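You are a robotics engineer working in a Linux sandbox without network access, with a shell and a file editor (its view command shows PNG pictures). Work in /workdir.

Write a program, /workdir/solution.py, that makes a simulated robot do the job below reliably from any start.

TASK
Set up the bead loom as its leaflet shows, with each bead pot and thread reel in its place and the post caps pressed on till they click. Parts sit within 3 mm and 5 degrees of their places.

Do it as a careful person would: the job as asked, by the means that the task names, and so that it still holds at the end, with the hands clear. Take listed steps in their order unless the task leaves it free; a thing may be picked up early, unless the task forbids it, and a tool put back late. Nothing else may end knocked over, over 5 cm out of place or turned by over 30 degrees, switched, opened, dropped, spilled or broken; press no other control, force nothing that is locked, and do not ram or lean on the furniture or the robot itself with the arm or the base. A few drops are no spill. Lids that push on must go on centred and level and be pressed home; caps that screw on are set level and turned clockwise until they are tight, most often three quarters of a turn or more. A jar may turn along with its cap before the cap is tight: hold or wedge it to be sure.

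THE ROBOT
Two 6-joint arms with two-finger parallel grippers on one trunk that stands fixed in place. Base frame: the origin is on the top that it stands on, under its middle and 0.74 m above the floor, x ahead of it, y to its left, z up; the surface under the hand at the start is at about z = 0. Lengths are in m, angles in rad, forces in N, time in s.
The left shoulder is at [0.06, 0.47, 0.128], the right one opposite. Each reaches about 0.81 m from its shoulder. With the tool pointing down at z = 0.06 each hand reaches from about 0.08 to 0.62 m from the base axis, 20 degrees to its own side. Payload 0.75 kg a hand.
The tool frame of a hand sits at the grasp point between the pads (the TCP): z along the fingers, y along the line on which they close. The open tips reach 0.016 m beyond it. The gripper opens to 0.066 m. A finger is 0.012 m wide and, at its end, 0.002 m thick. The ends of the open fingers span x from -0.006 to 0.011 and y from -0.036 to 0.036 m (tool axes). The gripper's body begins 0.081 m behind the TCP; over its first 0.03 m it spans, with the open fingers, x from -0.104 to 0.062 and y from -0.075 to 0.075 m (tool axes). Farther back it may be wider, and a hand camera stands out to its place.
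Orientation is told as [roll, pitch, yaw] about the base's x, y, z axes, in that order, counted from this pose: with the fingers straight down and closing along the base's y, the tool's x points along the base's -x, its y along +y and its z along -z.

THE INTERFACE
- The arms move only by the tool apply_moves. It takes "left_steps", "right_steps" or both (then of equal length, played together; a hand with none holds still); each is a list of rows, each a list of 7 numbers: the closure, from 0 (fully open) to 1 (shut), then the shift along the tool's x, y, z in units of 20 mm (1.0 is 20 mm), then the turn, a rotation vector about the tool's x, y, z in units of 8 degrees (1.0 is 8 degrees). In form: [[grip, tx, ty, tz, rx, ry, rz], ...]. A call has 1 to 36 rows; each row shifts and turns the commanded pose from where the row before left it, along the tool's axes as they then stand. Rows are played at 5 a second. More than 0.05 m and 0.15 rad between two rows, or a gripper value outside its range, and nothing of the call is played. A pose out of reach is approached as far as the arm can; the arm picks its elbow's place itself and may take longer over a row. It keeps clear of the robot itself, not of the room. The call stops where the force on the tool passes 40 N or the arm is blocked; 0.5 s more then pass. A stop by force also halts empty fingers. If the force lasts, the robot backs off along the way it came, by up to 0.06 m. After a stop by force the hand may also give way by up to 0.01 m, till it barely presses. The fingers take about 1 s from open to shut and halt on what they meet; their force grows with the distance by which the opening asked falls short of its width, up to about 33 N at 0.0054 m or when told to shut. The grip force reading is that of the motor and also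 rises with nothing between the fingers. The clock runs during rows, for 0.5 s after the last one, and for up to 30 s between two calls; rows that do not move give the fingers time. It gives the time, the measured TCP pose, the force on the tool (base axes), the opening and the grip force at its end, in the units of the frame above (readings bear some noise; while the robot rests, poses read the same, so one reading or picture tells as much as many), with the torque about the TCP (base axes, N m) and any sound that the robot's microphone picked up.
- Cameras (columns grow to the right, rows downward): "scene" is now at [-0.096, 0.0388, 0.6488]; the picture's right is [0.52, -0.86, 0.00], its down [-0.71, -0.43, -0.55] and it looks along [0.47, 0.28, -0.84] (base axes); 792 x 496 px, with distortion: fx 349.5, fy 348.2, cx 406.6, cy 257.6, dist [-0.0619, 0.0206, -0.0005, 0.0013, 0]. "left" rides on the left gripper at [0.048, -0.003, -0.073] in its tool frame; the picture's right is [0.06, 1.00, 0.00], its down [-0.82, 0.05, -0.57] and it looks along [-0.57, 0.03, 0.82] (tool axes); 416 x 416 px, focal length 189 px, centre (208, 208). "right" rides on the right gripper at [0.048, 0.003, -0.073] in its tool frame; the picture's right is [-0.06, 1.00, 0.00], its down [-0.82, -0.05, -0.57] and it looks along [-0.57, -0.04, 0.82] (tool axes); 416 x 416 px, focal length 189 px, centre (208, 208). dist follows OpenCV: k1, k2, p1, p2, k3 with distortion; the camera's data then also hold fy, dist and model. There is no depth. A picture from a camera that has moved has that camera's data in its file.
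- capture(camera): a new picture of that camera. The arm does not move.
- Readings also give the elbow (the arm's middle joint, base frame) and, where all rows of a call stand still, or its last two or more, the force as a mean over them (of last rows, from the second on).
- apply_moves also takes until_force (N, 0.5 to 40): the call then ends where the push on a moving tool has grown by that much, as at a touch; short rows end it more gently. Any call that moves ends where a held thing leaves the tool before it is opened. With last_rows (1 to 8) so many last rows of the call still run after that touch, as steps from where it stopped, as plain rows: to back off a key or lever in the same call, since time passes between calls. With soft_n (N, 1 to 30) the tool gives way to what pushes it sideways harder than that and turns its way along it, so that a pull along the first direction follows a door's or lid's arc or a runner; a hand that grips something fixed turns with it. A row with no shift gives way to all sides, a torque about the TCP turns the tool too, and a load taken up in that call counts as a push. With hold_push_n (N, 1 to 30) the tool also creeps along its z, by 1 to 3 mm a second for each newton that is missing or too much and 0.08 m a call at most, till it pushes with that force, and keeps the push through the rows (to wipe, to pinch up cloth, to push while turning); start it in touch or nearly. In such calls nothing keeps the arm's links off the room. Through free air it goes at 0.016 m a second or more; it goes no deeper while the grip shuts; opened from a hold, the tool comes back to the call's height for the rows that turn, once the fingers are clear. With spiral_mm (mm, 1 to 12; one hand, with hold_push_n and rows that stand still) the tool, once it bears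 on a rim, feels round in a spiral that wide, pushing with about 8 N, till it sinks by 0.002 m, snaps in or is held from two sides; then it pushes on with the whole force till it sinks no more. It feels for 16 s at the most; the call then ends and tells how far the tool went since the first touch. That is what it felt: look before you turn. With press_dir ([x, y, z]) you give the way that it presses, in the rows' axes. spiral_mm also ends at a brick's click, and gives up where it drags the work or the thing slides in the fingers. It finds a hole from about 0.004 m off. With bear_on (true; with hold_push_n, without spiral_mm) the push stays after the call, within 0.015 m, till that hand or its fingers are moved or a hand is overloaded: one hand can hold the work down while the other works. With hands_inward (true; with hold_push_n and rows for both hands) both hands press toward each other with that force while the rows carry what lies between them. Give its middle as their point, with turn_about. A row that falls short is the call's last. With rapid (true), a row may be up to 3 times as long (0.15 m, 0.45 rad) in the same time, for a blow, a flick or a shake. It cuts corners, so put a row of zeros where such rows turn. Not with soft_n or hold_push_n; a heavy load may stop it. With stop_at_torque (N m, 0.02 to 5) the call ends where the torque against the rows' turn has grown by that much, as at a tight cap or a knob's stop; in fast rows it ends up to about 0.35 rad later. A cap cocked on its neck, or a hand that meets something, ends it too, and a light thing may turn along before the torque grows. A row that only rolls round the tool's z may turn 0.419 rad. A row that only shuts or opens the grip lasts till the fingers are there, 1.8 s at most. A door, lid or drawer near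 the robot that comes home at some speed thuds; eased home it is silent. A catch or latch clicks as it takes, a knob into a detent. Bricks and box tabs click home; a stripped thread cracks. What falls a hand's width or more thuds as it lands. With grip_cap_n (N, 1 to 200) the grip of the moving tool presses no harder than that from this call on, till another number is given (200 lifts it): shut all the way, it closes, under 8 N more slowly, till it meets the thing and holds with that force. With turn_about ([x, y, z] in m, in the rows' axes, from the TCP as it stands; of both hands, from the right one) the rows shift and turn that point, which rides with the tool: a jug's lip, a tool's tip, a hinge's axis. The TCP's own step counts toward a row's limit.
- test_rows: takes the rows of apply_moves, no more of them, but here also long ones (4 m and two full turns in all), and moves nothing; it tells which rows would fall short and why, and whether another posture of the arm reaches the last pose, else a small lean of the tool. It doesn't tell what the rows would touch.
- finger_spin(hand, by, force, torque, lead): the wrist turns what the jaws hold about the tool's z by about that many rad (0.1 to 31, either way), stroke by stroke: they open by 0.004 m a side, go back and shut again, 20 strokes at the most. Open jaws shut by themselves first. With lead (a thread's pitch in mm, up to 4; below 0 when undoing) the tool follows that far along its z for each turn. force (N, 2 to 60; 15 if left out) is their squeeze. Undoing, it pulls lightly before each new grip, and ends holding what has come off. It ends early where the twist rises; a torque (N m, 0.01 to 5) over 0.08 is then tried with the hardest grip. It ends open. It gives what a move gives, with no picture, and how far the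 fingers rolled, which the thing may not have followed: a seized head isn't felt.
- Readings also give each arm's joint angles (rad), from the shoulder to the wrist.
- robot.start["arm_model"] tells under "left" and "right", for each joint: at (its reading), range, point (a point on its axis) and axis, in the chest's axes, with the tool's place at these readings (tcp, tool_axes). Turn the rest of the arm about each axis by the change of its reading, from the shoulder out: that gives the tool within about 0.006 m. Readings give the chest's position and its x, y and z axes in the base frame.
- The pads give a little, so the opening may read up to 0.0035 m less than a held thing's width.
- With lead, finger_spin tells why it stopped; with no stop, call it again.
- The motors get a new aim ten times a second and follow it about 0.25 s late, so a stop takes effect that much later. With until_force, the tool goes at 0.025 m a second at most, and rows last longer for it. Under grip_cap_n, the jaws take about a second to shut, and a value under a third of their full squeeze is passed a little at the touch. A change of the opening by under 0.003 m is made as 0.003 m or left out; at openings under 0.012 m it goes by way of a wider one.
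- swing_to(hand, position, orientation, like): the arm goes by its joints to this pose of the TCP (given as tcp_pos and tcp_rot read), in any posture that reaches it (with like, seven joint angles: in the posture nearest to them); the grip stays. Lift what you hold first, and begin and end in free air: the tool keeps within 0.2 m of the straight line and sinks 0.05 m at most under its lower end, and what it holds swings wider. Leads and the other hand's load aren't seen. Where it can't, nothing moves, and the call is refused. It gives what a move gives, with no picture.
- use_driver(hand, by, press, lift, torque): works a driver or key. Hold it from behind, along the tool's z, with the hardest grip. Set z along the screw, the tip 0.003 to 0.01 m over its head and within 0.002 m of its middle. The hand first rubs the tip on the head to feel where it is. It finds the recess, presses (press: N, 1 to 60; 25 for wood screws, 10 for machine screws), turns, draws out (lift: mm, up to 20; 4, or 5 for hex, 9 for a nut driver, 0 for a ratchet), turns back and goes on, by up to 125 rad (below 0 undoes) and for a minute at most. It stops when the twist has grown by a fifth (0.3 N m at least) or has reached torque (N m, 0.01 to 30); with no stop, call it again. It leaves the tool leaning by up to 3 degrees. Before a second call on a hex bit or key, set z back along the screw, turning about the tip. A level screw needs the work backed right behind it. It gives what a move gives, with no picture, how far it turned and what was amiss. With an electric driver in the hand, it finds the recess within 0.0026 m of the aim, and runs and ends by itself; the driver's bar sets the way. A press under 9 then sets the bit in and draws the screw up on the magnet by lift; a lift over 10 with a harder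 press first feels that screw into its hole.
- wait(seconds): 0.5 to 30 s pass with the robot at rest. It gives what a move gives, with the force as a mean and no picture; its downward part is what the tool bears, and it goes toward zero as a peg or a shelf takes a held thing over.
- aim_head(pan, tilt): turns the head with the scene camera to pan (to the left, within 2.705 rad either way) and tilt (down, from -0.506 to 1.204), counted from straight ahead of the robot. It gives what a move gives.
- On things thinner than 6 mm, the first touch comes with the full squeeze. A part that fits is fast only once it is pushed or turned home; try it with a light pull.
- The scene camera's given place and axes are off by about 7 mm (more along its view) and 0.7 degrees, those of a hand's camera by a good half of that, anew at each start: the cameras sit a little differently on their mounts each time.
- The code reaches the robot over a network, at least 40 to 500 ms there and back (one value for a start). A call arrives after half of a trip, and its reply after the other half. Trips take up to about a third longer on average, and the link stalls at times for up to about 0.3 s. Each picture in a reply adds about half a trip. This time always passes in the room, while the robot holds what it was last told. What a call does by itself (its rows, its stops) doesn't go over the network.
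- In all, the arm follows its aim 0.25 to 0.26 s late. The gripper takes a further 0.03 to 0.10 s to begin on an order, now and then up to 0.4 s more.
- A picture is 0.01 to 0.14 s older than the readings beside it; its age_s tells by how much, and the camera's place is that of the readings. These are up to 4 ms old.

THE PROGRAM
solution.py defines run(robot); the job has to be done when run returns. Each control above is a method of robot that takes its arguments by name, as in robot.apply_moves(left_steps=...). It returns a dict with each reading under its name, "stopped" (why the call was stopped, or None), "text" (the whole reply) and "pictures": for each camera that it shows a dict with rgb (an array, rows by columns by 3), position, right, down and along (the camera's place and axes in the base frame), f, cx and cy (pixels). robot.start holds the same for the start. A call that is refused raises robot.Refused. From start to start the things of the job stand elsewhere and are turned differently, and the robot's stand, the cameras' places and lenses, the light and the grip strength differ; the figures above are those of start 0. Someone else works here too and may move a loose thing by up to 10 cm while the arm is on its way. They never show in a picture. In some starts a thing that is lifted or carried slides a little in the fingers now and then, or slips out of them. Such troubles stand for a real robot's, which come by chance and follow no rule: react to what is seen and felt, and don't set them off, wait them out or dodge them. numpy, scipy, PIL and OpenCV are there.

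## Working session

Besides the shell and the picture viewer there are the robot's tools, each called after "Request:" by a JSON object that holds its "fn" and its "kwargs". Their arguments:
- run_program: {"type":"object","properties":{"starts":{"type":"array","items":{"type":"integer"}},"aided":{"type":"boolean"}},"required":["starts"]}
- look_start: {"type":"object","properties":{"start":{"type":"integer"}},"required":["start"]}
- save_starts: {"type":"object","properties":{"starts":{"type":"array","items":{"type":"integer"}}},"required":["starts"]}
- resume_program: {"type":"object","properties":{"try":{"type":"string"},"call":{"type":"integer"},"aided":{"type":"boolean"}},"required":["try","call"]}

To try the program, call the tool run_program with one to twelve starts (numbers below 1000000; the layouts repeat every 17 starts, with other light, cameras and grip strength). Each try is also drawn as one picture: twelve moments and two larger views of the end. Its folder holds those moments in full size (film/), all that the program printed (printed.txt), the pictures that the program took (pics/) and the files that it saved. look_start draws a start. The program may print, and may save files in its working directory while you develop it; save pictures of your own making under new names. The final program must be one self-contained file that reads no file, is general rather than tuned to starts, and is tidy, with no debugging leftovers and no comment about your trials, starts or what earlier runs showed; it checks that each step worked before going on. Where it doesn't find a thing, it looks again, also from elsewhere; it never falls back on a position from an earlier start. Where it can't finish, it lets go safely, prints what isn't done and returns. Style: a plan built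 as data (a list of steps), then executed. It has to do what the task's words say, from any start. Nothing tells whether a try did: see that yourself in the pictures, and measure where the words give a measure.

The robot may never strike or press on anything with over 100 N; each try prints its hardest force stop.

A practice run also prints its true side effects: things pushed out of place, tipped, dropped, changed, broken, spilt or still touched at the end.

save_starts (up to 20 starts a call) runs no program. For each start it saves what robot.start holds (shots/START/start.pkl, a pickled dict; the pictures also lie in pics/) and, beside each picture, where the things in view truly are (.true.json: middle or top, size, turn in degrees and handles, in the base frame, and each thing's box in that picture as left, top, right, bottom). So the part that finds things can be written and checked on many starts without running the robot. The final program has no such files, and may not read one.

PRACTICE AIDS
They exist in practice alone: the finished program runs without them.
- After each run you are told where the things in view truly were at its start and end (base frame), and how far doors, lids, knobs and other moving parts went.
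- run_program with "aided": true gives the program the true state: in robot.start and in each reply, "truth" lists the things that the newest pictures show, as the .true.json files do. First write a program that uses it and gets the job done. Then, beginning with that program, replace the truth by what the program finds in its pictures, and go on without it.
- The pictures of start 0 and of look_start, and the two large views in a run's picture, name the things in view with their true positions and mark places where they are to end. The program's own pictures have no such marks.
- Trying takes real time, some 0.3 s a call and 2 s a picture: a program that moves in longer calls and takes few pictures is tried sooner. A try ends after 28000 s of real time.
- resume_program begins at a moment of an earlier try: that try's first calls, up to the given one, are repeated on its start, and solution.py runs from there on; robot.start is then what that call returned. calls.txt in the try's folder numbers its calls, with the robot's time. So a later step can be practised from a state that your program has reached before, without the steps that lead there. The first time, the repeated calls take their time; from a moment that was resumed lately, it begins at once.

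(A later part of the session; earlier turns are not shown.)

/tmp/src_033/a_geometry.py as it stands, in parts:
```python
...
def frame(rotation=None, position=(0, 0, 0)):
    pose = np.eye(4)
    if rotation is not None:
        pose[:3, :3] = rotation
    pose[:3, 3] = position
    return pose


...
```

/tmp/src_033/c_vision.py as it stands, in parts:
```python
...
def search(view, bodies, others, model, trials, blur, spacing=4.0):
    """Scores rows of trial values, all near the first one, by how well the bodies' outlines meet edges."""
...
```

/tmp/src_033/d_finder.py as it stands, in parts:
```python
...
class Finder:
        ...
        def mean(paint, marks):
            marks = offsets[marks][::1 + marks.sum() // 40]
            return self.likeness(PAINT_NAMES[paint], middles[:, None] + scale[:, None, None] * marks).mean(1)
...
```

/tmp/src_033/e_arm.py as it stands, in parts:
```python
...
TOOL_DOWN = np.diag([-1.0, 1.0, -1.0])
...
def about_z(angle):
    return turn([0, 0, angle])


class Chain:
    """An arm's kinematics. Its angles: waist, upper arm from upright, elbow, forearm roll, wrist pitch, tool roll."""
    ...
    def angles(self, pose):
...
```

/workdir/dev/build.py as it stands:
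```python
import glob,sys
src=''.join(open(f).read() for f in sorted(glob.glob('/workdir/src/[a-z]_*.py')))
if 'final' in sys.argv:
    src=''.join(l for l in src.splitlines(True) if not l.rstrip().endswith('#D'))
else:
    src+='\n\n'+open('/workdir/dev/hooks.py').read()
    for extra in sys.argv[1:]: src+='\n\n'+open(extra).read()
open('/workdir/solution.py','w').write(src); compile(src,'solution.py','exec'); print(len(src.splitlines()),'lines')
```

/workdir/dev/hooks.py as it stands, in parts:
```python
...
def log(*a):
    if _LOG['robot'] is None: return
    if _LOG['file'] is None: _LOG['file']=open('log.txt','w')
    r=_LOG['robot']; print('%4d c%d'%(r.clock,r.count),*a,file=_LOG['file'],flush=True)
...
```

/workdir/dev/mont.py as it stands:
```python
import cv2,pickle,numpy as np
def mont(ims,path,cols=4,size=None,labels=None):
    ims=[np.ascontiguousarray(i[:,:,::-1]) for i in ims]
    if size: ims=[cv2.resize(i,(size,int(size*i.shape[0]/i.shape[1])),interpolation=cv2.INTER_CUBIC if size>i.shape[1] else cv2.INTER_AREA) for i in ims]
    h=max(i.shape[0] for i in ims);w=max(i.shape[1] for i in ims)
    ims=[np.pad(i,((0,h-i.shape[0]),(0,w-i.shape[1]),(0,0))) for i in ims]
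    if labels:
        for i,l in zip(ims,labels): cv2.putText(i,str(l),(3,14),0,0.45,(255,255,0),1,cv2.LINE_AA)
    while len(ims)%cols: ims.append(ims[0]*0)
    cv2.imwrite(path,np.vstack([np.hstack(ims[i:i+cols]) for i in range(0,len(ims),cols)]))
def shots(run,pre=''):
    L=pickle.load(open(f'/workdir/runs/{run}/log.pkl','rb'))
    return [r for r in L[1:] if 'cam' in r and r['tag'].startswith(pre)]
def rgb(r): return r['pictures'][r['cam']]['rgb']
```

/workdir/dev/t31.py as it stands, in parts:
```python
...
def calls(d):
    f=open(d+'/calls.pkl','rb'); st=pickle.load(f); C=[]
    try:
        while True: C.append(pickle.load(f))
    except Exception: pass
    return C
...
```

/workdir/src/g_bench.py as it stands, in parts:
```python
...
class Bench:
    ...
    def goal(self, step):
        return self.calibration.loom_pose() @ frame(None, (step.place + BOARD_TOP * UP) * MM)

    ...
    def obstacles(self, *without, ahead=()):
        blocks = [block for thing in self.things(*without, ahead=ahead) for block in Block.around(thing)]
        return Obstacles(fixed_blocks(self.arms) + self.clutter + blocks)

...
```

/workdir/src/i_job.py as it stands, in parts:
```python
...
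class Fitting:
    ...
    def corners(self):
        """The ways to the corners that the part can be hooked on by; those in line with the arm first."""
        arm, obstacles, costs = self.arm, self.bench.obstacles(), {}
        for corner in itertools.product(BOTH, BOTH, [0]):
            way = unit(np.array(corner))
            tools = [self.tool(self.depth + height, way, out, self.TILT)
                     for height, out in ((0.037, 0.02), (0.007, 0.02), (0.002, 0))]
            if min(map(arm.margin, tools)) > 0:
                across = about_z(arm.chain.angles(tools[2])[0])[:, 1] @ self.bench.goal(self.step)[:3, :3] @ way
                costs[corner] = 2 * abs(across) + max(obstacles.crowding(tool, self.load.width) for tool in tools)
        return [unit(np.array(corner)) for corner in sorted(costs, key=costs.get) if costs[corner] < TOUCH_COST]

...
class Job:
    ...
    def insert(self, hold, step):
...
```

```bash
cd /workdir; cat > /tmp/q3.py <<'E'
import sys,glob,re; sys.path.insert(0,'/workdir/dev')
exec(open('/workdir/dev/load.py').read())
rows=[]
for d in sorted(glob.glob('/workdir/runs/02[479]_*')+glob.glob('/workdir/runs/03[03]_*')):
    f=open(d+'/calls.pkl','rb'); start=pickle.load(f); C=[None]
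    while True:
        try: C.append(pickle.load(f))
        except Exception: break
    L=open(d+'/log.txt').read().splitlines()
    for i,l in enumerate(L):
        if 'at corner' in l:
            n=int(l.split()[1][1:]); name,k,r,aims=C[n]; side='left' if 'left_steps' in k else 'right'
            R=frame(Rotation.from_euler('xyz',r[side+'_tcp_rot']).as_matrix()@TOOL_DOWN,r[side+'_tcp_pos']); q=Chain(start,side).angles(R)
            errs=[[float(x) for x in re.search(r'creep \[(.*?)\|',m).group(1).split()] for m in L[max(0,i-8):i] if 'creep' in m][-5:]
            nxt=' '.join(L[i+1:i+6]); h=[m for m in L[i+1:i+4] if 'hooked' in m]
            z=float(re.search(r'hooked \[(.*?)\|',h[0]).group(1).split()[2]) if h else np.nan
            rows.append((q[2],np.abs(np.array(errs)[:,2]).max(),np.abs(errs[-1]).max(),z,'let go' in nxt))
rows=np.array(rows); print(len(rows))
for a,b in ((0,0.7),(0.7,0.9),(0.9,1.1),(1.1,1.3),(1.3,1.6),(1.6,2),(2,3)):
    s=rows[(rows[:,0]>=a)&(rows[:,0]<b)]
    if len(s): print(a,b,len(s),'maxz %.1f %.1f last %.1f %.1f'%(s[:,1].mean(),s[:,1].max(),s[:,2].mean(),s[:,2].max()),'hook z>3:',(s[:,3]>3).sum(),'ok',s[:,4].sum())
E
python3 /tmp/q3.py
```

```text
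164
0.7 0.9 4 maxz 4.4 6.2 last 0.8 1.0 hook z>3: 2 ok 4.0
0.9 1.1 11 maxz 5.2 7.6 last 0.8 1.4 hook z>3: 7 ok 10.0
1.1 1.3 23 maxz 2.9 5.3 last 0.9 1.9 hook z>3: 4 ok 23.0
1.3 1.6 71 maxz 2.0 5.8 last 0.8 2.4 hook z>3: 13 ok 69.0
1.6 2 40 maxz 1.4 3.1 last 0.8 1.4 hook z>3: 7 ok 38.0
2 3 15 maxz 1.1 1.8 last 0.6 0.9 hook z>3: 1 ok 15.0
```

```bash
cd /workdir; cat > /tmp/e3.py <<'E'
import sys; sys.path.insert(0,'/workdir/dev'); from ed import *
sub(I,'''        """The ways to the corners that the part can be hooked on by; those in line with the arm first."""
''','''        """The ways to the corners that the part can be hooked on by; best in line with the arm, and with it bent."""
''')
sub(I,'''                across = about_z(arm.chain.angles(tools[2])[0])[:, 1] @ self.bench.goal(self.step)[:3, :3] @ way
                costs[corner] = 2 * abs(across) + max(obstacles.crowding(tool, self.load.width) for tool in tools)
''','''                waist, _, bend = arm.chain.angles(tools[2])[:3]
                across = about_z(waist)[:, 1] @ self.bench.goal(self.step)[:3, :3] @ way
                crowding = max(obstacles.crowding(tool, self.load.width) for tool in tools)
                costs[corner] = 2 * abs(across) + 4 * max(1.3 - bend, 0) + crowding
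''')
E
python3 /tmp/e3.py; cat dev/x_drop2.py; cat src/d_finder.py
```

```text
_plain_travel=Job.travel
_DROP={'n':0,'at':None,'last':None}
def _travel(self,arm,goal):
    start=int(os.getcwd().split('start')[-1]); b=self.bench
    if _DROP['at'] is None:
        _DROP['rng']=np.random.default_rng(start); _DROP['at']=set(_DROP['rng'].choice(17,NDROPS,replace=False).tolist()) if start in DROP_STARTS else set()
        log('DROPS AT',_DROP['at'])
    if b.load and len(b.done) in _DROP['at'] and self.active is arm:
        _DROP['at'].remove(len(b.done)); arm.anchor()
        path=clear_path(arm,goal,b.obstacles(),b.load); k=int(len(path)*_DROP['rng'].uniform(0.05,0.75))
        arm.follow(*((q,0.045) for q in path[:k]),may_stop=True)
        arm.set_opening(arm.width+0.005); arm.follow(*((q,0.045) for q in path[k:k+2]),may_stop=True); arm.grip(arm.width+0.006); arm.grip(0)
        log('DROPPED',b.load.kind.name,'at',mm(arm.pose[:3,3])); self.check_load(arm)
    return _plain_travel(self,arm,goal)
Job.travel=_travel
NDROPS,DROP_STARTS=1,range(61,200)


# ---------------------------------------------------------------- finding things

WORK_AREA = np.array([[-0.08, -0.45], [0.68, 0.68]])


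@dataclass(eq=False)
class Sighting(Body):
    colour: float = 0.0
    support: float = 0.0
    seen: float = 0.0

    @property
    def merit(self):
        return self.support * np.sqrt(self.colour)

    @property
    def passable(self):
        """Whether it will do where the thing was expected; glare may have washed its colours out."""
        return self.support > 0.45 and self.support * self.colour ** 0.3 > 0.36

    @property
    def evidence(self):
        """Among sightings of one thing, it is greatest for the plainest pose that explains the most edges."""
        odd = (np.abs(self.pose[2, :3]).max() < 0.999) + (self.at[2] - self.rise > 0.008) + (self.pose[2, 2] < 0.7) / 2
        return (self.support - 0.45) * self.seen * np.sqrt(self.colour) * 0.85 ** odd


def spun(pose, angle):
    return nudged(pose, np.r_[0, 0, 0, 0, 0, angle])


class Finder:
    """Finds things that lie on a level surface in one view: colours propose places, edges confirm them."""

    def __init__(self, view, known=()):
        self.view, self.known = view, list(known)
        self.tones = np.log(cv2.GaussianBlur(view.rgb.astype(np.float32), (0, 0), 0.7) + DARK_FLOOR) @ TO_TONES.T
        self.tones -= self._table_tones()
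        self._maps = {}

    def _table_tones(self):
        """The table's own tone at each pixel, which follows shadows and patches of sun."""
        view, small = self.view, self.tones[2::4, 2::4]
        rows, columns = np.mgrid[2:view.size[1]:4, 2:view.size[0]:4]
        pixels = np.stack([columns, rows], -1).reshape(-1, 2)
        spots = view.on_level(pixels, 0)[:, :2]
        bare = view.shows(pixels, 0) & ((spots > WORK_AREA[0]) & (spots < WORK_AREA[1])).all(1)
        bare &= cast_rays(view, view.rays(pixels), self.known)[3] < 0
        bare = bare.reshape(rows.shape) & (small[..., 1] + small[..., 2] > 0.05)
        local = np.median(small[bare] if bare.sum() > 50 else small.reshape(-1, 3), 0) + np.zeros_like(small)
        for spread, blur in (((0.5, 0.06, 0.08), 10), ((0.3, 0.04, 0.05), 5), ((0.2, 0.03, 0.04), 3)):
            weight = (bare * np.exp(-0.5 * (((small - local) / spread) ** 2).sum(2)))[..., None].astype(np.float32)
            total = cv2.GaussianBlur(weight, (0, 0), blur)[..., None] + 0.01
            local = (cv2.GaussianBlur(small * weight, (0, 0), blur) + 0.01 * local) / total
        return cv2.resize(local, tuple(view.size.tolist()))

    def paint_map(self, paint):
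        """How much each pixel looks like a paint, from 0 to 1; what is out of sight counts as 0.3."""
        if paint not in self._maps:
            like = 0
            for *tone, red, yellow in (PAINTS[paint], *GLARE.get(paint, ())):
                off = (self.tones - np.float32(tone)) / np.float32([0.33, red, yellow])
                uneven = (-1, 2) if paint == "table" else (-0.65, 1)       # the weights of too dark and too bright
                off[..., 0] = np.maximum(uneven[0] * off[..., 0], uneven[1] * off[..., 0])
                like = np.maximum(like, np.exp(-0.5 * np.maximum((off * off).sum(2) - 1.5, 0)))
            if paint not in ("table", "pine"):
                like *= like / (like + self.paint_map("table") + 1e-6)
            like[self.view.hidden > 0] = 0.3
            self._maps[paint] = like
        return self._maps[paint]

    def likeness(self, paint, pixels):
        """The paint's map at a table of pixels."""
        return np.vstack([cv2.remap(self.paint_map(paint), rows, None, cv2.INTER_NEAREST, borderValue=0.3)
                          for rows in np.array_split(pixels.astype(np.float32), 1 + len(pixels) // 30000)])

    def colour_match(self, body, places):
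        """How well the colours on and around the body would suit it with its middle at each of the places nearby."""
        view, eye, half = self.view, self.view.pose[:3, 3], body.kind.half
        step = max(half.min() / 2.6, length(half) / 16)
        ticks = np.arange(-length(half) - 2 * step, length(half) + 2.5 * step, step)
        across = np.linalg.svd((body.at - eye)[None])[2][1:]
        sheet = body.at + np.stack(np.meshgrid(ticks, ticks), -1).reshape(-1, 2) @ across
        _, _, paints, owner = cast_rays(view, unit(sheet - eye), [body])
        hit = (owner == 0).reshape(len(ticks), -1).astype(np.uint8)
        rim = cv2.dilate(hit, cv2.getStructuringElement(cv2.MORPH_CROSS, (3, 3)))
        around = (cv2.dilate(hit, np.ones((5, 5))) > rim).ravel()
        offsets, middles = np.float32(view.project(sheet) - view.project(body.at)), np.float32(view.project(places))
        scale = np.float32((body.at - eye) @ view.pose[:3, 2] / ((places - eye) @ view.pose[:3, 2]))

        def mean(paint, marks):
            marks = offsets[marks][::1 + marks.sum() // 40]
            return self.likeness(PAINT_NAMES[paint], middles[:, None] + scale[:, None, None] * marks).mean(1)
        shown, counts = np.unique(paints[owner == 0], return_counts=True)
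        if not len(shown) or not around.any():
            return np.zeros(len(places))
        inside = np.average([mean(paint, (paints == paint) & (owner == 0)) for paint in shown], 0, counts ** 0.7)
        return inside * (1 - 0.7 * mean(shown[counts.argmax()], around))

    def confirm(self, kind, pose, shift, swing, others=()):
        """The best fit of the kind's outline within about `shift` and `swing` of the pose."""
        view, body = self.view, Sighting(kind, pose)
        camera, others = view.pose, [*self.known, *others]
        pixel, radius = length(pose[:3, 3] - camera[:3, 3]) / view.focal[0], length(kind.half)

        def model(values):
            return camera, [nudged(pose, np.r_[values[:2], 0, 0, 0, values[2]])]
        values, step = np.zeros(3), max(1.5 * pixel, shift / 6)
        for reach, angle in ((shift, swing), (step, step / radius))[:1 + (step > 2.5 * pixel)]:
            step = max(1.5 * pixel, reach / 6)
            trials = lattice(values, v0=(reach, step), v1=(reach, step), v2=(min(angle, swing), step / radius))
            values = trials[search(view, [body], others, model, trials, round(max(step / pixel / 1.5, 1))).argmax()]
        fit = refine(view, [body], others, model, values, [0.02, 0.02, 0.3 if swing else 1e-4], (3, 2, 1.5), values)
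        return self._rate(body, fit, 15)

    def settle(self, sighting, tilt=1e-4):
        """Fits a sighting again with its height free too, which takes up the error in the camera's height."""
        camera, pose = self.view.pose, sighting.pose
        spreads = [0.003, 0.003, 0.004, tilt, tilt, 1e-4 if sighting.kind.round and abs(pose[2, 2]) > 0.9 else 0.06]
        fit = locate(self.view, [sighting], self.known, lambda values: (camera, [nudged(pose, values)]), spreads, 0.3)
        return self._rate(sighting, fit, 25)

    def _rate(self, sighting, fit, least):
        """Sets a sighting's scores; colours count only as far as known things leave it in sight."""
        rays = unit(sighting.filling(0.8) - self.view.pose[:3, 3])
        alone, among = ((cast_rays(self.view, rays, [sighting, *others])[3] == 0).sum() for others in ([], self.known))
        sighting.support, sighting.seen = fit.support[0] * (fit.seen[0] > least), fit.seen[0]
        sighting.colour = self.colour_match(sighting, sighting.at[None])[0] * min(2 * among / max(alone, 1), 1)
        return sighting

    def _places(self, kind, rest, level, step, near, within):
        """Places on a grid, in view, where the picture has one of the kind's main colours."""
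        view, height = self.view, kind.standing(0, 0, 0, rest)[2, 3]
        spots = np.mgrid[WORK_AREA[0, 0]:WORK_AREA[1, 0]:step, WORK_AREA[0, 1]:WORK_AREA[1, 1]:step].reshape(2, -1).T
        places = np.c_[spots, np.full(len(spots), level + height)]
        keep = view.shows(view.project(places)) & ((places - view.pose[:3, 3]) @ view.pose[:3, 2] > 0.03)
        places = places[keep if near is None else keep & (np.linalg.norm(spots - near[:2], axis=1) < within)]
        if not len(places):
            return places
        pixels = view.project(places[:, None] + np.vstack([np.eye(3), -np.eye(3)]) * [2 * step, 2 * step, 0.7 * height])
        return places[np.max([self.likeness(solid.paint, pixels).max(1) for solid in kind.solids[:2]], 0) > 0.35]

    def find(self, kind, most, rest=np.eye(3), near=None, within=0.0, level=0.0, yaws=None):
        """Sightings of the kind from up to `most` proposals, the best first."""
        half, stands = np.abs(rest[:2]) @ kind.half, abs(rest[2, 2]) > 0.9
        period = 0 if kind.round and stands else kind.period if stands else 2 * np.pi
        swing = 0.7 * half.min() / length(half) if period else 0
        quarters = half.max() < 1.3 * half.min()
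        turns = np.arange(0, period, np.pi / 2 if quarters else np.pi) if period and not yaws else [0]
        yaws = yaws or (np.linspace(0, period, int(np.ceil(period / swing)), endpoint=False) if period else [0.0])
        places = self._places(kind, rest, level, min(0.4 * half.min(), 0.012), near, within)
        rays = unit(places - self.view.pose[:3, 3])
        tiles = np.floor(rays[:, :2] / 0.2) @ [100, 1]
        scores = np.zeros((len(places), len(yaws)))
        for tile, (number, yaw) in itertools.product(np.unique(tiles), enumerate(yaws)):
            mine = places[tiles == tile]
            sample = Body(kind, kind.standing(*mine[:, :2].mean(0), yaw, rest, level))
            scores[tiles == tile, number] = self.colour_match(sample, mine)
        found = []
        for thing in self.known:
            scores[(np.abs(carry(inverse(thing.pose), places)) < thing.kind.half).all(1)] = 0
        while len(found) < most and len(places) and scores.max() > 0.28:
            best, number = np.unravel_index(scores.argmax(), scores.shape)
            pose = kind.standing(*places[best, :2], yaws[number], rest, level)
            found.append(max((self.confirm(kind, spun(pose, angle), 0.8 * half.min(), 0.7 * swing) for angle in turns),
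                             key=lambda sighting: sighting.merit))
            scores[np.linalg.norm(places - places[best], axis=1) < 1.2 * half.min()] = 0
            if found[-1].merit > 0.6:
                scores[(np.abs(carry(inverse(found[-1].pose), places)) < kind.half + half.min()).all(1)] = 0
                scores[cast_rays(self.view, rays, found[-1:])[3] == 0] = 0
        return sorted(found, key=lambda sighting: -sighting.merit)

    def find_fallen(self, kind, lead=None):
        """Sightings of the kind any way up, level or leaning, on the table or the loom; near the lead, if any."""
        rough = [sighting for rest in kind.rests for level in (0, 0.022)
                 for sighting in self.find(kind, 3, rest, lead and lead.at, 0.05, level)]
        rough += [self.confirm(kind, lead.pose, 0.01, 0.2)] if lead else []
        return [self.settle(Sighting(kind, sighting.pose), tilt)
                for sighting in rough if sighting.merit > 0.2 for tilt in (1e-4, 0.15)]

    def find_leaflets(self):
        """Sightings of leaflets, the best first; they may reach far out of the picture."""
        found = [self.confirm(LEAFLET, rough.pose @ upright(0, along), 0.06, 0.05)
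                 for rough in self.find(LEAFLET, 5, yaws=[-0.15, 0, 0.15]) for along in np.linspace(-0.2, 0.2, 5)]
        return sorted((leaflet for leaflet in found if leaflet.support > 0.24), key=lambda leaflet: -leaflet.support)

    def find_loom(self):
        """The loom's base, wherever it lies: its look from above proposes poses."""
        cell, (low, high) = 0.0025, WORK_AREA
        grid = np.moveaxis(np.mgrid[low[0] - 0.1:high[0]:cell, low[1]:high[1] + 0.1:cell], 0, -1)
        pixels = self.view.project(np.dstack([grid, np.full(grid.shape[:2], 2 * LOOM.half[2])])).astype(np.float32)
        grey = np.log(self.view.rgb.astype(np.float32) + DARK_FLOOR) @ TO_TONES[0]

        def detail(image):
            return np.clip(cv2.GaussianBlur(image, (0, 0), 1) - cv2.GaussianBlur(image, (0, 0), 4), -0.2, 0.2)
        above = detail(cv2.remap(grey, pixels, None, cv2.INTER_LINEAR, borderMode=cv2.BORDER_REPLICATE))
        proposals = []
        for yaw in np.radians(np.arange(0, 360, 3)):
            look = np.zeros((161, 161), np.float32)
            for prism in (prism for solid in LOOM.solids for prism in (solid, *solid.hollows)):
                corners = np.int32(16 * (80 + carry(upright(0, 0, 0, yaw), prism.corners)[:, 1::-1] / cell))
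                cv2.fillConvexPoly(look, cv2.convexHull(corners), PAINTS[prism.paint or "pine"][0], shift=4)
            _, score, _, (column, row) = cv2.minMaxLoc(cv2.matchTemplate(above, detail(look), cv2.TM_CCORR))
            proposals.append((score, LOOM.standing(*grid[row + 80, column + 80], yaw)))
        proposals.sort(key=lambda proposal: -proposal[0])
        poses = [spun(pose, angle) for _, pose in proposals[:3] for angle in (0, np.pi)]
        return max((self.confirm(LOOM, pose, 0.008, 0.04) for pose in poses), key=lambda sighting: sighting.support)
```

```bash
cd /workdir; sed -i 's/NDROPS,DROP_STARTS=1,/NDROPS,DROP_STARTS=2,/' dev/x_drop2.py; python3 dev/build.py dev/x_drop2.py; rm -rf /tmp/src_034; cp -r src /tmp/src_034
```

```text
2614 lines
```

Request:
{"fn": "run_program", "kwargs": {"starts": [124,125,126,127,128,129,130,131], "aided": true}}

```text
start 124: the program ran to its end; ended at 1091 s after 656 calls; force stops 0; side effects: none; picture: runs/034_start124/film.png
truly, at the start (base frame, m): loom base middle [0.27, 0.081, 0.024], turned -83.0 degrees; slotted post middle [0.377, 0.348, 0.032], turned -47.0 degrees; slotted post middle [0.455, 0.211, 0.032], turned -105.0 degrees; slotted post middle [0.45, 0.35, 0.032], turned 2.0 degrees; slotted post middle [0.311, 0.348, 0.032], turned 122.0 degrees; warp roller middle [0.385, 0.175, 0.012], turned 0.0 degrees; warp comb middle [0.186, 0.414, 0.03], turned 163.0 degrees; warp roller middle [0.385, -0.015, 0.012], turned 0.0 degrees; warp comb middle [0.071, 0.211, 0.03], turned 105.0 degrees; red bead pot middle [0.053, -0.081, 0.014], turned 150.0 degrees; white bead pot middle [0.366, -0.154, 0.014], turned -68.0 degrees; blue bead pot middle [0.436, 0.008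, 0.014], turned -103.0 degrees; black thread reel middle [0.449, 0.127, 0.019], turned -74.0 degrees; yellow thread reel middle [0.345, 0.433, 0.019], turned -115.0 degrees; post cap middle [0.188, -0.186, 0.008], turned -24.0 degrees; post cap middle [0.401, -0.231, 0.008], turned 42.0 degrees
truly, at the end (base frame, m): loom base middle [0.27, 0.081, 0.024], turned -82.0 degrees; slotted post middle [0.297, 0.23, 0.051], turned -82.0 degrees; slotted post middle [0.244, -0.069, 0.051], turned -82.0 degrees; slotted post middle [0.205, 0.218, 0.051], turned -82.0 degrees; slotted post middle [0.335, -0.057, 0.051], turned 98.0 degrees; warp roller middle [0.251, 0.224, 0.061], turned 98.0 degrees; warp comb middle [0.283, -0.02, 0.049], turned -82.0 degrees; warp roller middle [0.29, -0.063, 0.061], turned 98.0 degrees; warp comb middle [0.257, 0.181, 0.049], turned 98.0 degrees; red bead pot middle [0.237, 0.133, 0.033], turned 82.0 degrees; white bead pot middle [0.244, 0.078, 0.033], turned -25.0 degrees; blue bead pot middle [0.252, 0.022, 0.033], turned -42.0 degrees; black thread reel middle [0.301, 0.12, 0.038], turned -64.0 degrees; yellow thread reel middle [0.31, 0.051, 0.038], turned -179.0 degrees; post cap middle [0.244, -0.069, 0.083], turned -82.0 degrees; post cap middle [0.297, 0.23, 0.083], turned -82.0 degrees
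The loom is set up.

start 125: the program ran to its end; ended at 1790 s after 1014 calls; force stops 0; side effects: none; picture: runs/034_start125/film.png
truly, at the start (base frame, m): loom base middle [0.174, 0.065, 0.024], turned 97.0 degrees; slotted post middle [0.258, 0.273, 0.032], turned -8.0 degrees; slotted post middle [0.32, 0.352, 0.032], turned 24.0 degrees; slotted post middle [0.314, 0.469, 0.032], turned -128.0 degrees; slotted post middle [0.253, 0.329, 0.032], turned 161.0 degrees; warp roller middle [0.422, 0.482, 0.012], turned 118.0 degrees; warp comb middle [0.42, 0.314, 0.03], turned -89.0 degrees; warp roller middle [0.345, 0.009, 0.012], turned 14.0 degrees; warp comb middle [0.301, 0.178, 0.03], turned 178.0 degrees; red bead pot middle [0.199, -0.209, 0.014], turned -179.0 degrees; white bead pot middle [0.378, -0.107, 0.014], turned 162.0 degrees; blue bead pot middle [0.058, -0.185, 0.014], turned 51.0 degrees; black thread reel middle [0.3, -0.166, 0.019], turned 162.0 degrees; yellow thread reel middle [0.391, 0.132, 0.019], turned 61.0 degrees; post cap middle [0.428, 0.059, 0.008], turned 76.0 degrees; post cap middle [0.46, -0.177, 0.008], turned -170.0 degrees
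truly, at the end (base frame, m): loom base middle [0.182, 0.066, 0.024], turned 95.0 degrees; slotted post middle [0.216, 0.215, 0.051], turned 95.0 degrees; slotted post middle [0.24, -0.074, 0.051], turned 94.0 degrees; slotted post middle [0.125, 0.207, 0.051], turned -85.0 degrees; slotted post middle [0.148, -0.082, 0.051], turned -85.0 degrees; warp roller middle [0.194, -0.078, 0.061], turned 95.0 degrees; warp comb middle [0.19, -0.035, 0.049], turned -85.0 degrees; warp roller middle [0.17, 0.211, 0.061], turned 94.0 degrees; warp comb middle [0.174, 0.168, 0.049], turned -85.0 degrees; red bead pot middle [0.213, 0.013, 0.033], turned 95.0 degrees; white bead pot middle [0.208, 0.068, 0.033], turned -122.0 degrees; blue bead pot middle [0.203, 0.124, 0.033], turned 1.0 degrees; black thread reel middle [0.149, 0.028, 0.038], turned 58.0 degrees; yellow thread reel middle [0.143, 0.098, 0.038], turned 136.0 degrees; post cap middle [0.217, 0.214, 0.084], turned -85.0 degrees; post cap middle [0.24, -0.074, 0.083], turned 95.0 degrees
The loom is set up.

start 126: the program ran to its end; ended at 1568 s after 841 calls; force stops 0; side effects: none; picture: runs/034_start126/film.png
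truly, at the start (base frame, m): loom base middle [0.27, 0.08, 0.024], turned -90.0 degrees; slotted post middle [0.445, 0.376, 0.032], turned 87.0 degrees; slotted post middle [0.401, 0.112, 0.032], turned 95.0 degrees; slotted post middle [0.191, 0.343, 0.032], turned -63.0 degrees; slotted post middle [0.508, 0.396, 0.032], turned -126.0 degrees; warp roller middle [0.089, 0.138, 0.012], turned -10.0 degrees; warp comb middle [0.435, 0.291, 0.03], turned -35.0 degrees; warp roller middle [0.402, -0.064, 0.012], turned 8.0 degrees; warp comb middle [0.347, 0.375, 0.03], turned -26.0 degrees; red bead pot middle [0.076, -0.116, 0.014], turned -109.0 degrees; white bead pot middle [0.419, 0.053, 0.014], turned 8.0 degrees; blue bead pot middle [0.489, -0.24, 0.014], turned -36.0 degrees; black thread reel middle [0.163, -0.08, 0.019], turned -52.0 degrees; yellow thread reel middle [0.452, 0.18, 0.019], turned -159.0 degrees; post cap middle [0.466, -0.121, 0.008], turned -93.0 degrees; post cap middle [0.462, -0.052, 0.008], turned 26.0 degrees
truly, at the end (base frame, m): loom base middle [0.27, 0.079, 0.024], turned -90.0 degrees; slotted post middle [0.224, -0.065, 0.051], turned 90.0 degrees; slotted post middle [0.224, 0.224, 0.051], turned 90.0 degrees; slotted post middle [0.316, -0.065, 0.051], turned 90.0 degrees; slotted post middle [0.316, 0.224, 0.051], turned 90.0 degrees; warp roller middle [0.27, 0.224, 0.061], turned -90.0 degrees; warp comb middle [0.27, 0.181, 0.049], turned 90.0 degrees; warp roller middle [0.27, -0.066, 0.061], turned -90.0 degrees; warp comb middle [0.27, -0.023, 0.049], turned 90.0 degrees; red bead pot middle [0.068, -0.131, 0.014], turned 52.0 degrees; white bead pot middle [0.244, 0.079, 0.033], turned -155.0 degrees;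 blue bead pot middle [0.244, 0.024, 0.033], turned 0.0 degrees; black thread reel middle [0.306, 0.115, 0.038], turned 38.0 degrees; yellow thread reel middle [0.305, 0.045, 0.038], turned -176.0 degrees; post cap middle [0.316, 0.224, 0.083], turned -90.0 degrees; post cap middle [0.224, 0.224, 0.083], turned -90.0 degrees
Not done: red pot at -56, -26 mm (no red pot is in sight)

start 127: the program ran to its end; ended at 1361 s after 725 calls; force stops 1, the hardest at 40 N; side effects: none; picture: runs/034_start127/film.png
truly, at the start (base frame, m): loom base middle [0.26, 0.123, 0.024], turned -91.0 degrees; slotted post middle [0.557, 0.397, 0.032], turned 88.0 degrees; slotted post middle [0.025, 0.197, 0.032], turned -170.0 degrees; slotted post middle [0.093, 0.321, 0.032], turned 108.0 degrees; slotted post middle [0.326, 0.34, 0.032], turned -32.0 degrees; warp roller middle [0.442, 0.201, 0.012], turned -4.0 degrees; warp comb middle [0.245, 0.492, 0.03], turned 42.0 degrees; warp roller middle [0.367, -0.01, 0.012], turned 0.0 degrees; warp comb middle [0.342, 0.498, 0.03], turned 138.0 degrees; red bead pot middle [0.18, -0.181, 0.014], turned -119.0 degrees; white bead pot middle [0.391, -0.165, 0.014], turned -160.0 degrees; blue bead pot middle [0.447, -0.018, 0.014], turned -171.0 degrees; black thread reel middle [0.13, -0.007, 0.019], turned 14.0 degrees; yellow thread reel middle [0.382, 0.364, 0.019], turned -100.0 degrees; post cap middle [0.478, -0.139, 0.008], turned -102.0 degrees; post cap middle [0.154, -0.095, 0.008], turned 43.0 degrees
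truly, at the end (base frame, m): loom base middle [0.259, 0.123, 0.024], turned -92.0 degrees; slotted post middle [0.209, -0.021, 0.051], turned 89.0 degrees; slotted post middle [0.301, -0.023, 0.051], turned -92.0 degrees; slotted post middle [0.31, 0.266, 0.051], turned -92.0 degrees; slotted post middle [0.218, 0.269, 0.051], turned -91.0 degrees; warp roller middle [0.264, 0.267, 0.061], turned 88.0 degrees; warp comb middle [0.256, 0.021, 0.049], turned 88.0 degrees; warp roller middle [0.256, -0.022, 0.061], turned 88.0 degrees; warp comb middle [0.262, 0.225, 0.049], turned 88.0 degrees; red bead pot middle [0.235, 0.18, 0.033], turned -157.0 degrees; white bead pot middle [0.234, 0.124, 0.033], turned 19.0 degrees; blue bead pot middle [0.232, 0.067, 0.033], turned 167.0 degrees; black thread reel middle [0.296, 0.157, 0.038], turned 120.0 degrees; yellow thread reel middle [0.294, 0.087, 0.038], turned -137.0 degrees; post cap middle [0.31, 0.266, 0.083], turned -92.0 degrees; post cap middle [0.209, -0.021, 0.083], turned 89.0 degrees
The loom is set up.

start 128: the program ran to its end; ended at 1234 s after 668 calls; force stops 0; side effects: none; picture: runs/034_start128/film.png
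truly, at the start (base frame, m): loom base middle [0.286, 0.142, 0.024], turned -92.0 degrees; slotted post middle [0.073, 0.16, 0.032], turned -41.0 degrees; slotted post middle [0.136, 0.061, 0.032], turned -28.0 degrees; slotted post middle [0.324, 0.417, 0.032], turned -147.0 degrees; slotted post middle [0.186, 0.434, 0.032], turned 89.0 degrees; warp roller middle [0.394, 0.229, 0.012], turned 5.0 degrees; warp comb middle [0.431, 0.37, 0.03], turned -152.0 degrees; warp roller middle [0.392, 0.025, 0.012], turned 3.0 degrees; warp comb middle [0.382, 0.508, 0.03], turned -148.0 degrees; red bead pot middle [0.34, -0.1, 0.014], turned -58.0 degrees; white bead pot middle [0.371, -0.176, 0.014], turned 100.0 degrees; blue bead pot middle [0.459, -0.1, 0.014], turned -5.0 degrees; black thread reel middle [0.451, 0.016, 0.019], turned -62.0 degrees; yellow thread reel middle [0.456, 0.152, 0.019], turned -20.0 degrees; post cap middle [0.159, 0.179, 0.008], turned 63.0 degrees; post cap middle [0.049, -0.092, 0.008], turned 168.0 degrees
truly, at the end (base frame, m): loom base middle [0.285, 0.141, 0.024], turned -91.0 degrees; slotted post middle [0.328, -0.005, 0.051], turned 89.0 degrees; slotted post middle [0.335, 0.285, 0.051], turned -91.0 degrees; slotted post middle [0.243, 0.287, 0.051], turned 89.0 degrees; slotted post middle [0.236, -0.003, 0.051], turned -92.0 degrees; warp roller middle [0.29, 0.286, 0.061], turned 89.0 degrees; warp comb middle [0.288, 0.243, 0.049], turned -92.0 degrees; warp roller middle [0.283, -0.004, 0.061], turned -91.0 degrees; warp comb middle [0.282, 0.039, 0.049], turned -91.0 degrees; red bead pot middle [0.261, 0.198, 0.033], turned -43.0 degrees; white bead pot middle [0.259, 0.142, 0.033], turned -83.0 degrees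; blue bead pot middle [0.258, 0.086, 0.033], turned 47.0 degrees; black thread reel middle [0.322, 0.175, 0.038], turned -65.0 degrees; yellow thread reel middle [0.32, 0.105, 0.038], turned 13.0 degrees; post cap middle [0.242, 0.287, 0.084], turned 88.0 degrees; post cap middle [0.328, -0.005, 0.083], turned 89.0 degrees
The loom is set up.

start 129: the program ran to its end; ended at 1721 s after 820 calls; force stops 0; side effects: none; picture: runs/034_start129/film.png
truly, at the start (base frame, m): loom base middle [0.267, 0.113, 0.024], turned -90.0 degrees; slotted post middle [0.305, 0.389, 0.032], turned -150.0 degrees; slotted post middle [0.096, 0.303, 0.032], turned -122.0 degrees; slotted post middle [0.407, 0.376, 0.032], turned 120.0 degrees; slotted post middle [0.225, 0.366, 0.032], turned -3.0 degrees; warp roller middle [0.409, 0.243, 0.012], turned 32.0 degrees; warp comb middle [0.294, 0.501, 0.03], turned 91.0 degrees; warp roller middle [0.389, 0.08, 0.012], turned -2.0 degrees; warp comb middle [0.468, 0.489, 0.03], turned 68.0 degrees; red bead pot middle [0.486, -0.173, 0.014], turned -139.0 degrees; white bead pot middle [0.278, -0.126, 0.014], turned -28.0 degrees; blue bead pot middle [0.071, -0.12, 0.014], turned -165.0 degrees; black thread reel middle [0.422, -0.099, 0.019], turned -76.0 degrees; yellow thread reel middle [0.142, 0.169, 0.019], turned -153.0 degrees; post cap middle [0.455, 0.056, 0.008], turned 1.0 degrees; post cap middle [0.219, -0.204, 0.008], turned -149.0 degrees
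truly, at the end (base frame, m): loom base middle [0.268, 0.113, 0.024], turned -90.0 degrees; slotted post middle [0.314, 0.258, 0.051], turned 90.0 degrees; slotted post middle [0.314, -0.031, 0.051], turned -90.0 degrees; slotted post middle [0.222, 0.258, 0.051], turned 90.0 degrees; slotted post middle [0.222, -0.031, 0.051], turned -90.0 degrees; warp roller middle [0.267, -0.032, 0.061], turned -90.0 degrees; warp comb middle [0.267, 0.215, 0.049], turned 90.0 degrees; warp roller middle [0.267, 0.258, 0.061], turned -90.0 degrees; warp comb middle [0.268, 0.011, 0.049], turned 90.0 degrees; red bead pot middle [0.242, 0.169, 0.033], turned -156.0 degrees; white bead pot middle [0.242, 0.114, 0.033], turned 27.0 degrees; blue bead pot middle [0.242, 0.058, 0.033], turned 138.0 degrees; black thread reel middle [0.303, 0.148, 0.038], turned 176.0 degrees; yellow thread reel middle [0.304, 0.078, 0.038], turned -62.0 degrees; post cap middle [0.222, 0.258, 0.083], turned 90.0 degrees; post cap middle [0.222, -0.031, 0.083], turned 90.0 degrees
Not done: cap at 145, 46 mm (no way was found to bring the cap to its place)

start 130: the program ran to its end; ended at 2290 s after 1042 calls; force stops 0; side effects: none; picture: runs/034_start130/film.png
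truly, at the start (base frame, m): loom base middle [0.278, 0.084, 0.024], turned -86.0 degrees; slotted post middle [0.249, 0.463, 0.032], turned 111.0 degrees; slotted post middle [0.38, 0.335, 0.032], turned 120.0 degrees; slotted post middle [0.457, 0.305, 0.032], turned 52.0 degrees; slotted post middle [0.282, 0.391, 0.032], turned -152.0 degrees; warp roller middle [0.387, 0.221, 0.012], turned 0.0 degrees; warp comb middle [0.058, 0.28, 0.03], turned -130.0 degrees; warp roller middle [0.385, -0.015, 0.012], turned 0.0 degrees; warp comb middle [0.407, 0.394, 0.03], turned 83.0 degrees; red bead pot middle [0.16, -0.019, 0.014], turned -73.0 degrees; white bead pot middle [0.46, -0.102, 0.014], turned -30.0 degrees; blue bead pot middle [0.155, -0.215, 0.014], turned 73.0 degrees; black thread reel middle [0.451, 0.075, 0.019], turned 0.0 degrees; yellow thread reel middle [0.397, 0.109, 0.019], turned 168.0 degrees; post cap middle [0.343, -0.175, 0.008], turned 145.0 degrees; post cap middle [0.11, -0.124, 0.008], turned 11.0 degrees
truly, at the end (base frame, m): loom base middle [0.278, 0.084, 0.024], turned -86.0 degrees; slotted post middle [0.314, 0.231, 0.051], turned 94.0 degrees; slotted post middle [0.222, 0.225, 0.051], turned 94.0 degrees; slotted post middle [0.243, -0.064, 0.051], turned -86.0 degrees; slotted post middle [0.334, -0.057, 0.051], turned -86.0 degrees; warp roller middle [0.268, 0.228, 0.061], turned -86.0 degrees; warp comb middle [0.285, -0.018, 0.049], turned -86.0 degrees; warp roller middle [0.289, -0.061, 0.061], turned 94.0 degrees; warp comb middle [0.271, 0.185, 0.049], turned 94.0 degrees; red bead pot middle [0.248, 0.137, 0.033], turned -141.0 degrees; white bead pot middle [0.252, 0.082, 0.033], turned 11.0 degrees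; blue bead pot middle [0.256, 0.026, 0.033], turned 95.0 degrees; black thread reel middle [0.312, 0.121, 0.038], turned -14.0 degrees; yellow thread reel middle [0.316, 0.051, 0.038], turned 172.0 degrees; post cap middle [0.314, 0.231, 0.083], turned 94.0 degrees; post cap middle [0.243, -0.064, 0.083], turned 94.0 degrees
Not done: cap at 145, 46 mm (no cap is in sight)

start 131: the program ran to its end; ended at 1473 s after 702 calls; force stops 0; side effects: none; picture: runs/034_start131/film.png
truly, at the start (base frame, m): loom base middle [0.27, 0.13, 0.024], turned -90.0 degrees; slotted post middle [0.308, 0.424, 0.032], turned 71.0 degrees; slotted post middle [0.147, 0.344, 0.032], turned 86.0 degrees; slotted post middle [0.351, 0.364, 0.032], turned -133.0 degrees; slotted post middle [0.366, 0.53, 0.032], turned -6.0 degrees; warp roller middle [0.44, 0.171, 0.012], turned 3.0 degrees; warp comb middle [0.213, 0.484, 0.03], turned 30.0 degrees; warp roller middle [0.411, -0.001, 0.012], turned -4.0 degrees; warp comb middle [0.42, 0.418, 0.03], turned 95.0 degrees; red bead pot middle [0.49, -0.207, 0.014], turned -108.0 degrees; white bead pot middle [0.098, -0.02, 0.014], turned 93.0 degrees; blue bead pot middle [0.26, -0.129, 0.014], turned -69.0 degrees; black thread reel middle [0.412, 0.293, 0.019], turned 112.0 degrees; yellow thread reel middle [0.414, 0.361, 0.019], turned 89.0 degrees; post cap middle [0.138, -0.094, 0.008], turned -70.0 degrees; post cap middle [0.148, 0.116, 0.008], turned -3.0 degrees
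truly, at the end (base frame, m): loom base middle [0.27, 0.132, 0.024], turned -90.0 degrees; slotted post middle [0.224, -0.013, 0.051], turned -90.0 degrees; slotted post middle [0.316, -0.013, 0.051], turned 90.0 degrees; slotted post middle [0.316, 0.277, 0.051], turned 90.0 degrees; slotted post middle [0.224, 0.277, 0.051], turned 90.0 degrees; warp roller middle [0.27, 0.277, 0.061], turned 90.0 degrees; warp comb middle [0.27, 0.03, 0.049], turned 90.0 degrees; warp roller middle [0.271, -0.013, 0.061], turned 90.0 degrees; warp comb middle [0.27, 0.234, 0.049], turned 90.0 degrees; red bead pot middle [0.244, 0.188, 0.033], turned 37.0 degrees; white bead pot middle [0.244, 0.132, 0.033], turned 39.0 degrees; blue bead pot middle [0.244, 0.076, 0.033], turned -15.0 degrees; black thread reel middle [0.306, 0.167, 0.038], turned 77.0 degrees; yellow thread reel middle [0.306, 0.097, 0.038], turned 89.0 degrees; post cap middle [0.224, -0.013, 0.083], turned -90.0 degrees; post cap middle [0.224, 0.277, 0.083], turned -90.0 degrees
The loom is set up.
```

```bash
cd /workdir; for d in runs/034_*; do echo "$d $(tail -1 $d/log.txt)"; grep -h "DROPPED" $d/log.txt | cut -c1-150; done; echo; grep -v "creep\|err \[.*err \[" runs/034_start126/log.txt | cut -c1-170 | head -50
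```

```text
runs/034_start124 1091 c656 END done 17 clicked 4 cpu 138
 605 c384 DROPPED cap at [405.3 -31.5 154.0]
 821 c490 DROPPED cap at [426.9 -29.5 141.9]
runs/034_start125 1790 c1014 END done 17 clicked 4 cpu 195
 329 c211 DROPPED post at [400.8 263.9 208.3]
1602 c896 DROPPED roller at [463.5 340.5 157.5]
runs/034_start126 1568 c841 END done 16 clicked 4 cpu 275
  76 c37 DROPPED red pot at [108.4 -65.1 158.6]
 531 c262 DROPPED comb at [269.0 187.0 169.3]
runs/034_start127 1360 c725 END done 17 clicked 4 cpu 143
 130 c62 DROPPED white pot at [361.5 -65.3 151.9]
 661 c349 DROPPED post at [261.8 260.4 176.4]
runs/034_start128 1234 c668 END done 17 clicked 4 cpu 134
 582 c350 DROPPED roller at [352.5 250.9 151.8]
 954 c547 DROPPED cap at [180.7 -31.7 140.2]
runs/034_start129 1721 c820 END done 16 clicked 3 cpu 425
 308 c184 DROPPED comb at [384.8 101.9 173.0]
 804 c374 DROPPED post at [281.0 61.6 210.5]
runs/034_start130 2290 c1042 END done 16 clicked 3 cpu 467
 398 c229 DROPPED cap at [276.3 231.5 146.4]
 594 c349 DROPPED roller at [339.9 220.3 148.8]
runs/034_start131 1473 c702 END done 17 clicked 4 cpu 117
 470 c225 DROPPED post at [311.5 350.1 171.5]
 667 c328 DROPPED post at [172.6 253.8 175.6]

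   0 c0 DROPS AT {0, 4}
   9 c6 wall 0.602
   9 c6 001_survey missing [] leaflets 2 merits cap:0.73 cap:0.73 reel:0.72 post:0.69 cpu 5
  28 c12 calibrated left [2.8, 2.79, 2.8]
  47 c19 calibrated right [2.65, 2.63, 2.64]
  52 c22 wall 0.602
  52 c22 002_survey missing [] leaflets 2 merits reel:0.73 pot:0.73 post:0.73 post:0.72 cpu 10
  52 c22 == red pot at -56, -26 mm   final right from [73.3 -114.0 14.0] width 36 place [0.0 0.0 4.0] tilt 0>0 lean 24 roll 0.00 cost 1.7 2.5 0.0 cpu 10
  60 c24 003_spot merit 0.88 support 0.92 moved [1.4 -1.8 1.0 | 0.0 0.0 -0.0] red pot err [-1.4 0.2 1.0] 0.0
  63 c27 004_spot merit 0.86 support 0.92 moved [-0.6 -1.0 -2.3 | 0.0 -0.0 0.0] red pot err [-2.0 -0.8 -1.3] 0.0
  69 c32 gripped width 34.5 off [-1.7 0.6 -0.5 | 0.1 0.1 0.5]
  72 c33 -- put final cost 2.4
  74 c35 !! apply_moves  {'heard': 'thud'}
  76 c37 DROPPED red pot at [108.4 -65.1 158.6]
  76 c37 SETBACK the red pot has slipped out of the fingers
  84 c42 wall 0.602
  84 c42 005_survey missing ['red pot'] leaflets 2 merits cap:0.74 pot:0.74 post:0.72 post:0.72 cpu 14
  89 c44 006_survey missing ['red pot'] leaflets 2 merits cap:0.74 pot:0.74 post:0.72 post:0.72 cpu 15
  91 c46 007_survey missing ['red pot'] leaflets 2 merits cap:0.74 pot:0.74 post:0.72 post:0.72 cpu 15
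  97 c50 008_survey missing ['red pot'] leaflets 2 merits cap:0.74 pot:0.74 post:0.72 post:0.72 cpu 16
  97 c50 009_fallen merit 0.50 support 0.64 evidence 25 tilt 175 at [70.4 -126.0 15.6] red pot err [2.4 5.0 1.6] 0.0
 105 c52 010_fallen merit 0.53 support 0.66 evidence 26 tilt 174 at [70.2 -131.6 15.6] red pot err [2.2 -0.6 1.6] 0.0
 105 c52 == red pot at -56, -26 mm  ASKEW RELAY to [165.0 -175.0 18.0] right from [70.2 -131.6 15.6] width 36 place [-2.5 0.0 2.5] tilt 174>90 lean -48 roll 0.00 cost 5.9
 130 c54 011_spot merit 0.39 support 0.53 moved [3.7 -2.4 -0.1 | -0.0 0.0 0.0] red pot err [5.9 -2.9 1.5] 0.0
 133 c57 012_spot merit 0.24 support 0.35 moved [-1.3 1.2 -1.3 | 0.0 0.0 0.0] red pot err [4.6 -1.7 0.2] 0.0
 133 c57 SETBACK the red pot is not where it was
 143 c61 wall 0.602
 143 c61 013_survey missing ['red pot'] leaflets 2 merits cap:0.74 reel:0.73 post:0.72 post:0.72 cpu 42
 148 c63 014_survey missing ['red pot'] leaflets 2 merits cap:0.74 reel:0.73 post:0.72 post:0.72 cpu 43
 151 c65 015_survey missing ['red pot'] leaflets 2 merits cap:0.74 reel:0.73 post:0.72 post:0.72 cpu 43
 157 c69 016_survey missing ['red pot'] leaflets 2 merits cap:0.74 reel:0.73 post:0.72 post:0.72 cpu 44
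 157 c69 017_fallen merit 0.59 support 0.69 evidence 45 tilt 175 at [69.8 -131.6 15.6] red pot err [1.8 -0.6 1.6] 0.0
 160 c71 018_fallen merit 0.52 support 0.65 evidence 24 tilt 175 at [70.6 -131.2 15.6] red pot err [2.6 -0.2 1.6] 0.0
 160 c71 == red pot at -56, -26 mm  ASKEW RELAY to [415.0 -200.0 14.0] right from [70.6 -131.2 15.6] width 36 place [2.5 0.0 2.5] tilt 175>180 lean 24 roll 0.00 cost 1.5 
 187 c73 019_spot merit 0.39 support 0.44 moved [-0.1 1.2 0.2 | -0.0 -0.0 -0.0] red pot err [2.5 1.0 1.7] 0.0
 187 c73 SETBACK the red pot is not where it was
 193 c77 wall 0.602
 193 c77 020_survey missing ['red pot'] leaflets 2 merits post:0.73 reel:0.72 cap:0.71 pot:0.71 cpu 70
 198 c79 021_survey missing ['red pot'] leaflets 2 merits post:0.73 reel:0.72 cap:0.71 pot:0.71 cpu 70
 200 c81 022_survey missing ['red pot'] leaflets 2 merits post:0.73 reel:0.72 cap:0.71 pot:0.71 cpu 71
 206 c85 023_survey missing ['red pot'] leaflets 2 merits post:0.73 reel:0.72 cap:0.71 pot:0.71 cpu 71
 206 c85 024_fallen merit 0.54 support 0.68 evidence 36 tilt 174 at [70.7 -131.6 16.0] red pot err [2.7 -0.6 2.0] 0.0
 210 c87 025_fallen merit 0.49 support 0.63 evidence 20 tilt 174 at [70.2 -131.5 16.2] red pot err [2.2 -0.5 2.2] 0.0
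 210 c87 == red pot at -56, -26 mm  ASKEW RELAY to [415.0 -200.0 14.0] right from [70.2 -131.5 16.2] width 36 place [2.5 0.0 2.5] tilt 174>180 lean 24 roll 0.00 cost 1.6 
 237 c89 026_spot merit 0.38 support 0.44 moved [-0.3 3.1 0.1 | 0.0 -0.0 -0.0] red pot err [2.0 2.6 2.3] 0.0
 237 c89 SETBACK the red pot is not where it was
 243 c93 wall 0.602
 243 c93 027_survey missing ['red pot'] leaflets 2 merits post:0.74 reel:0.72 post:0.72 cap:0.71 cpu 98
 247 c95 028_survey missing ['red pot'] leaflets 2 merits post:0.74 reel:0.72 post:0.72 cap:0.71 cpu 99
 249 c97 029_survey missing ['red pot'] leaflets 2 merits post:0.74 reel:0.72 post:0.72 cap:0.71 cpu 99
```

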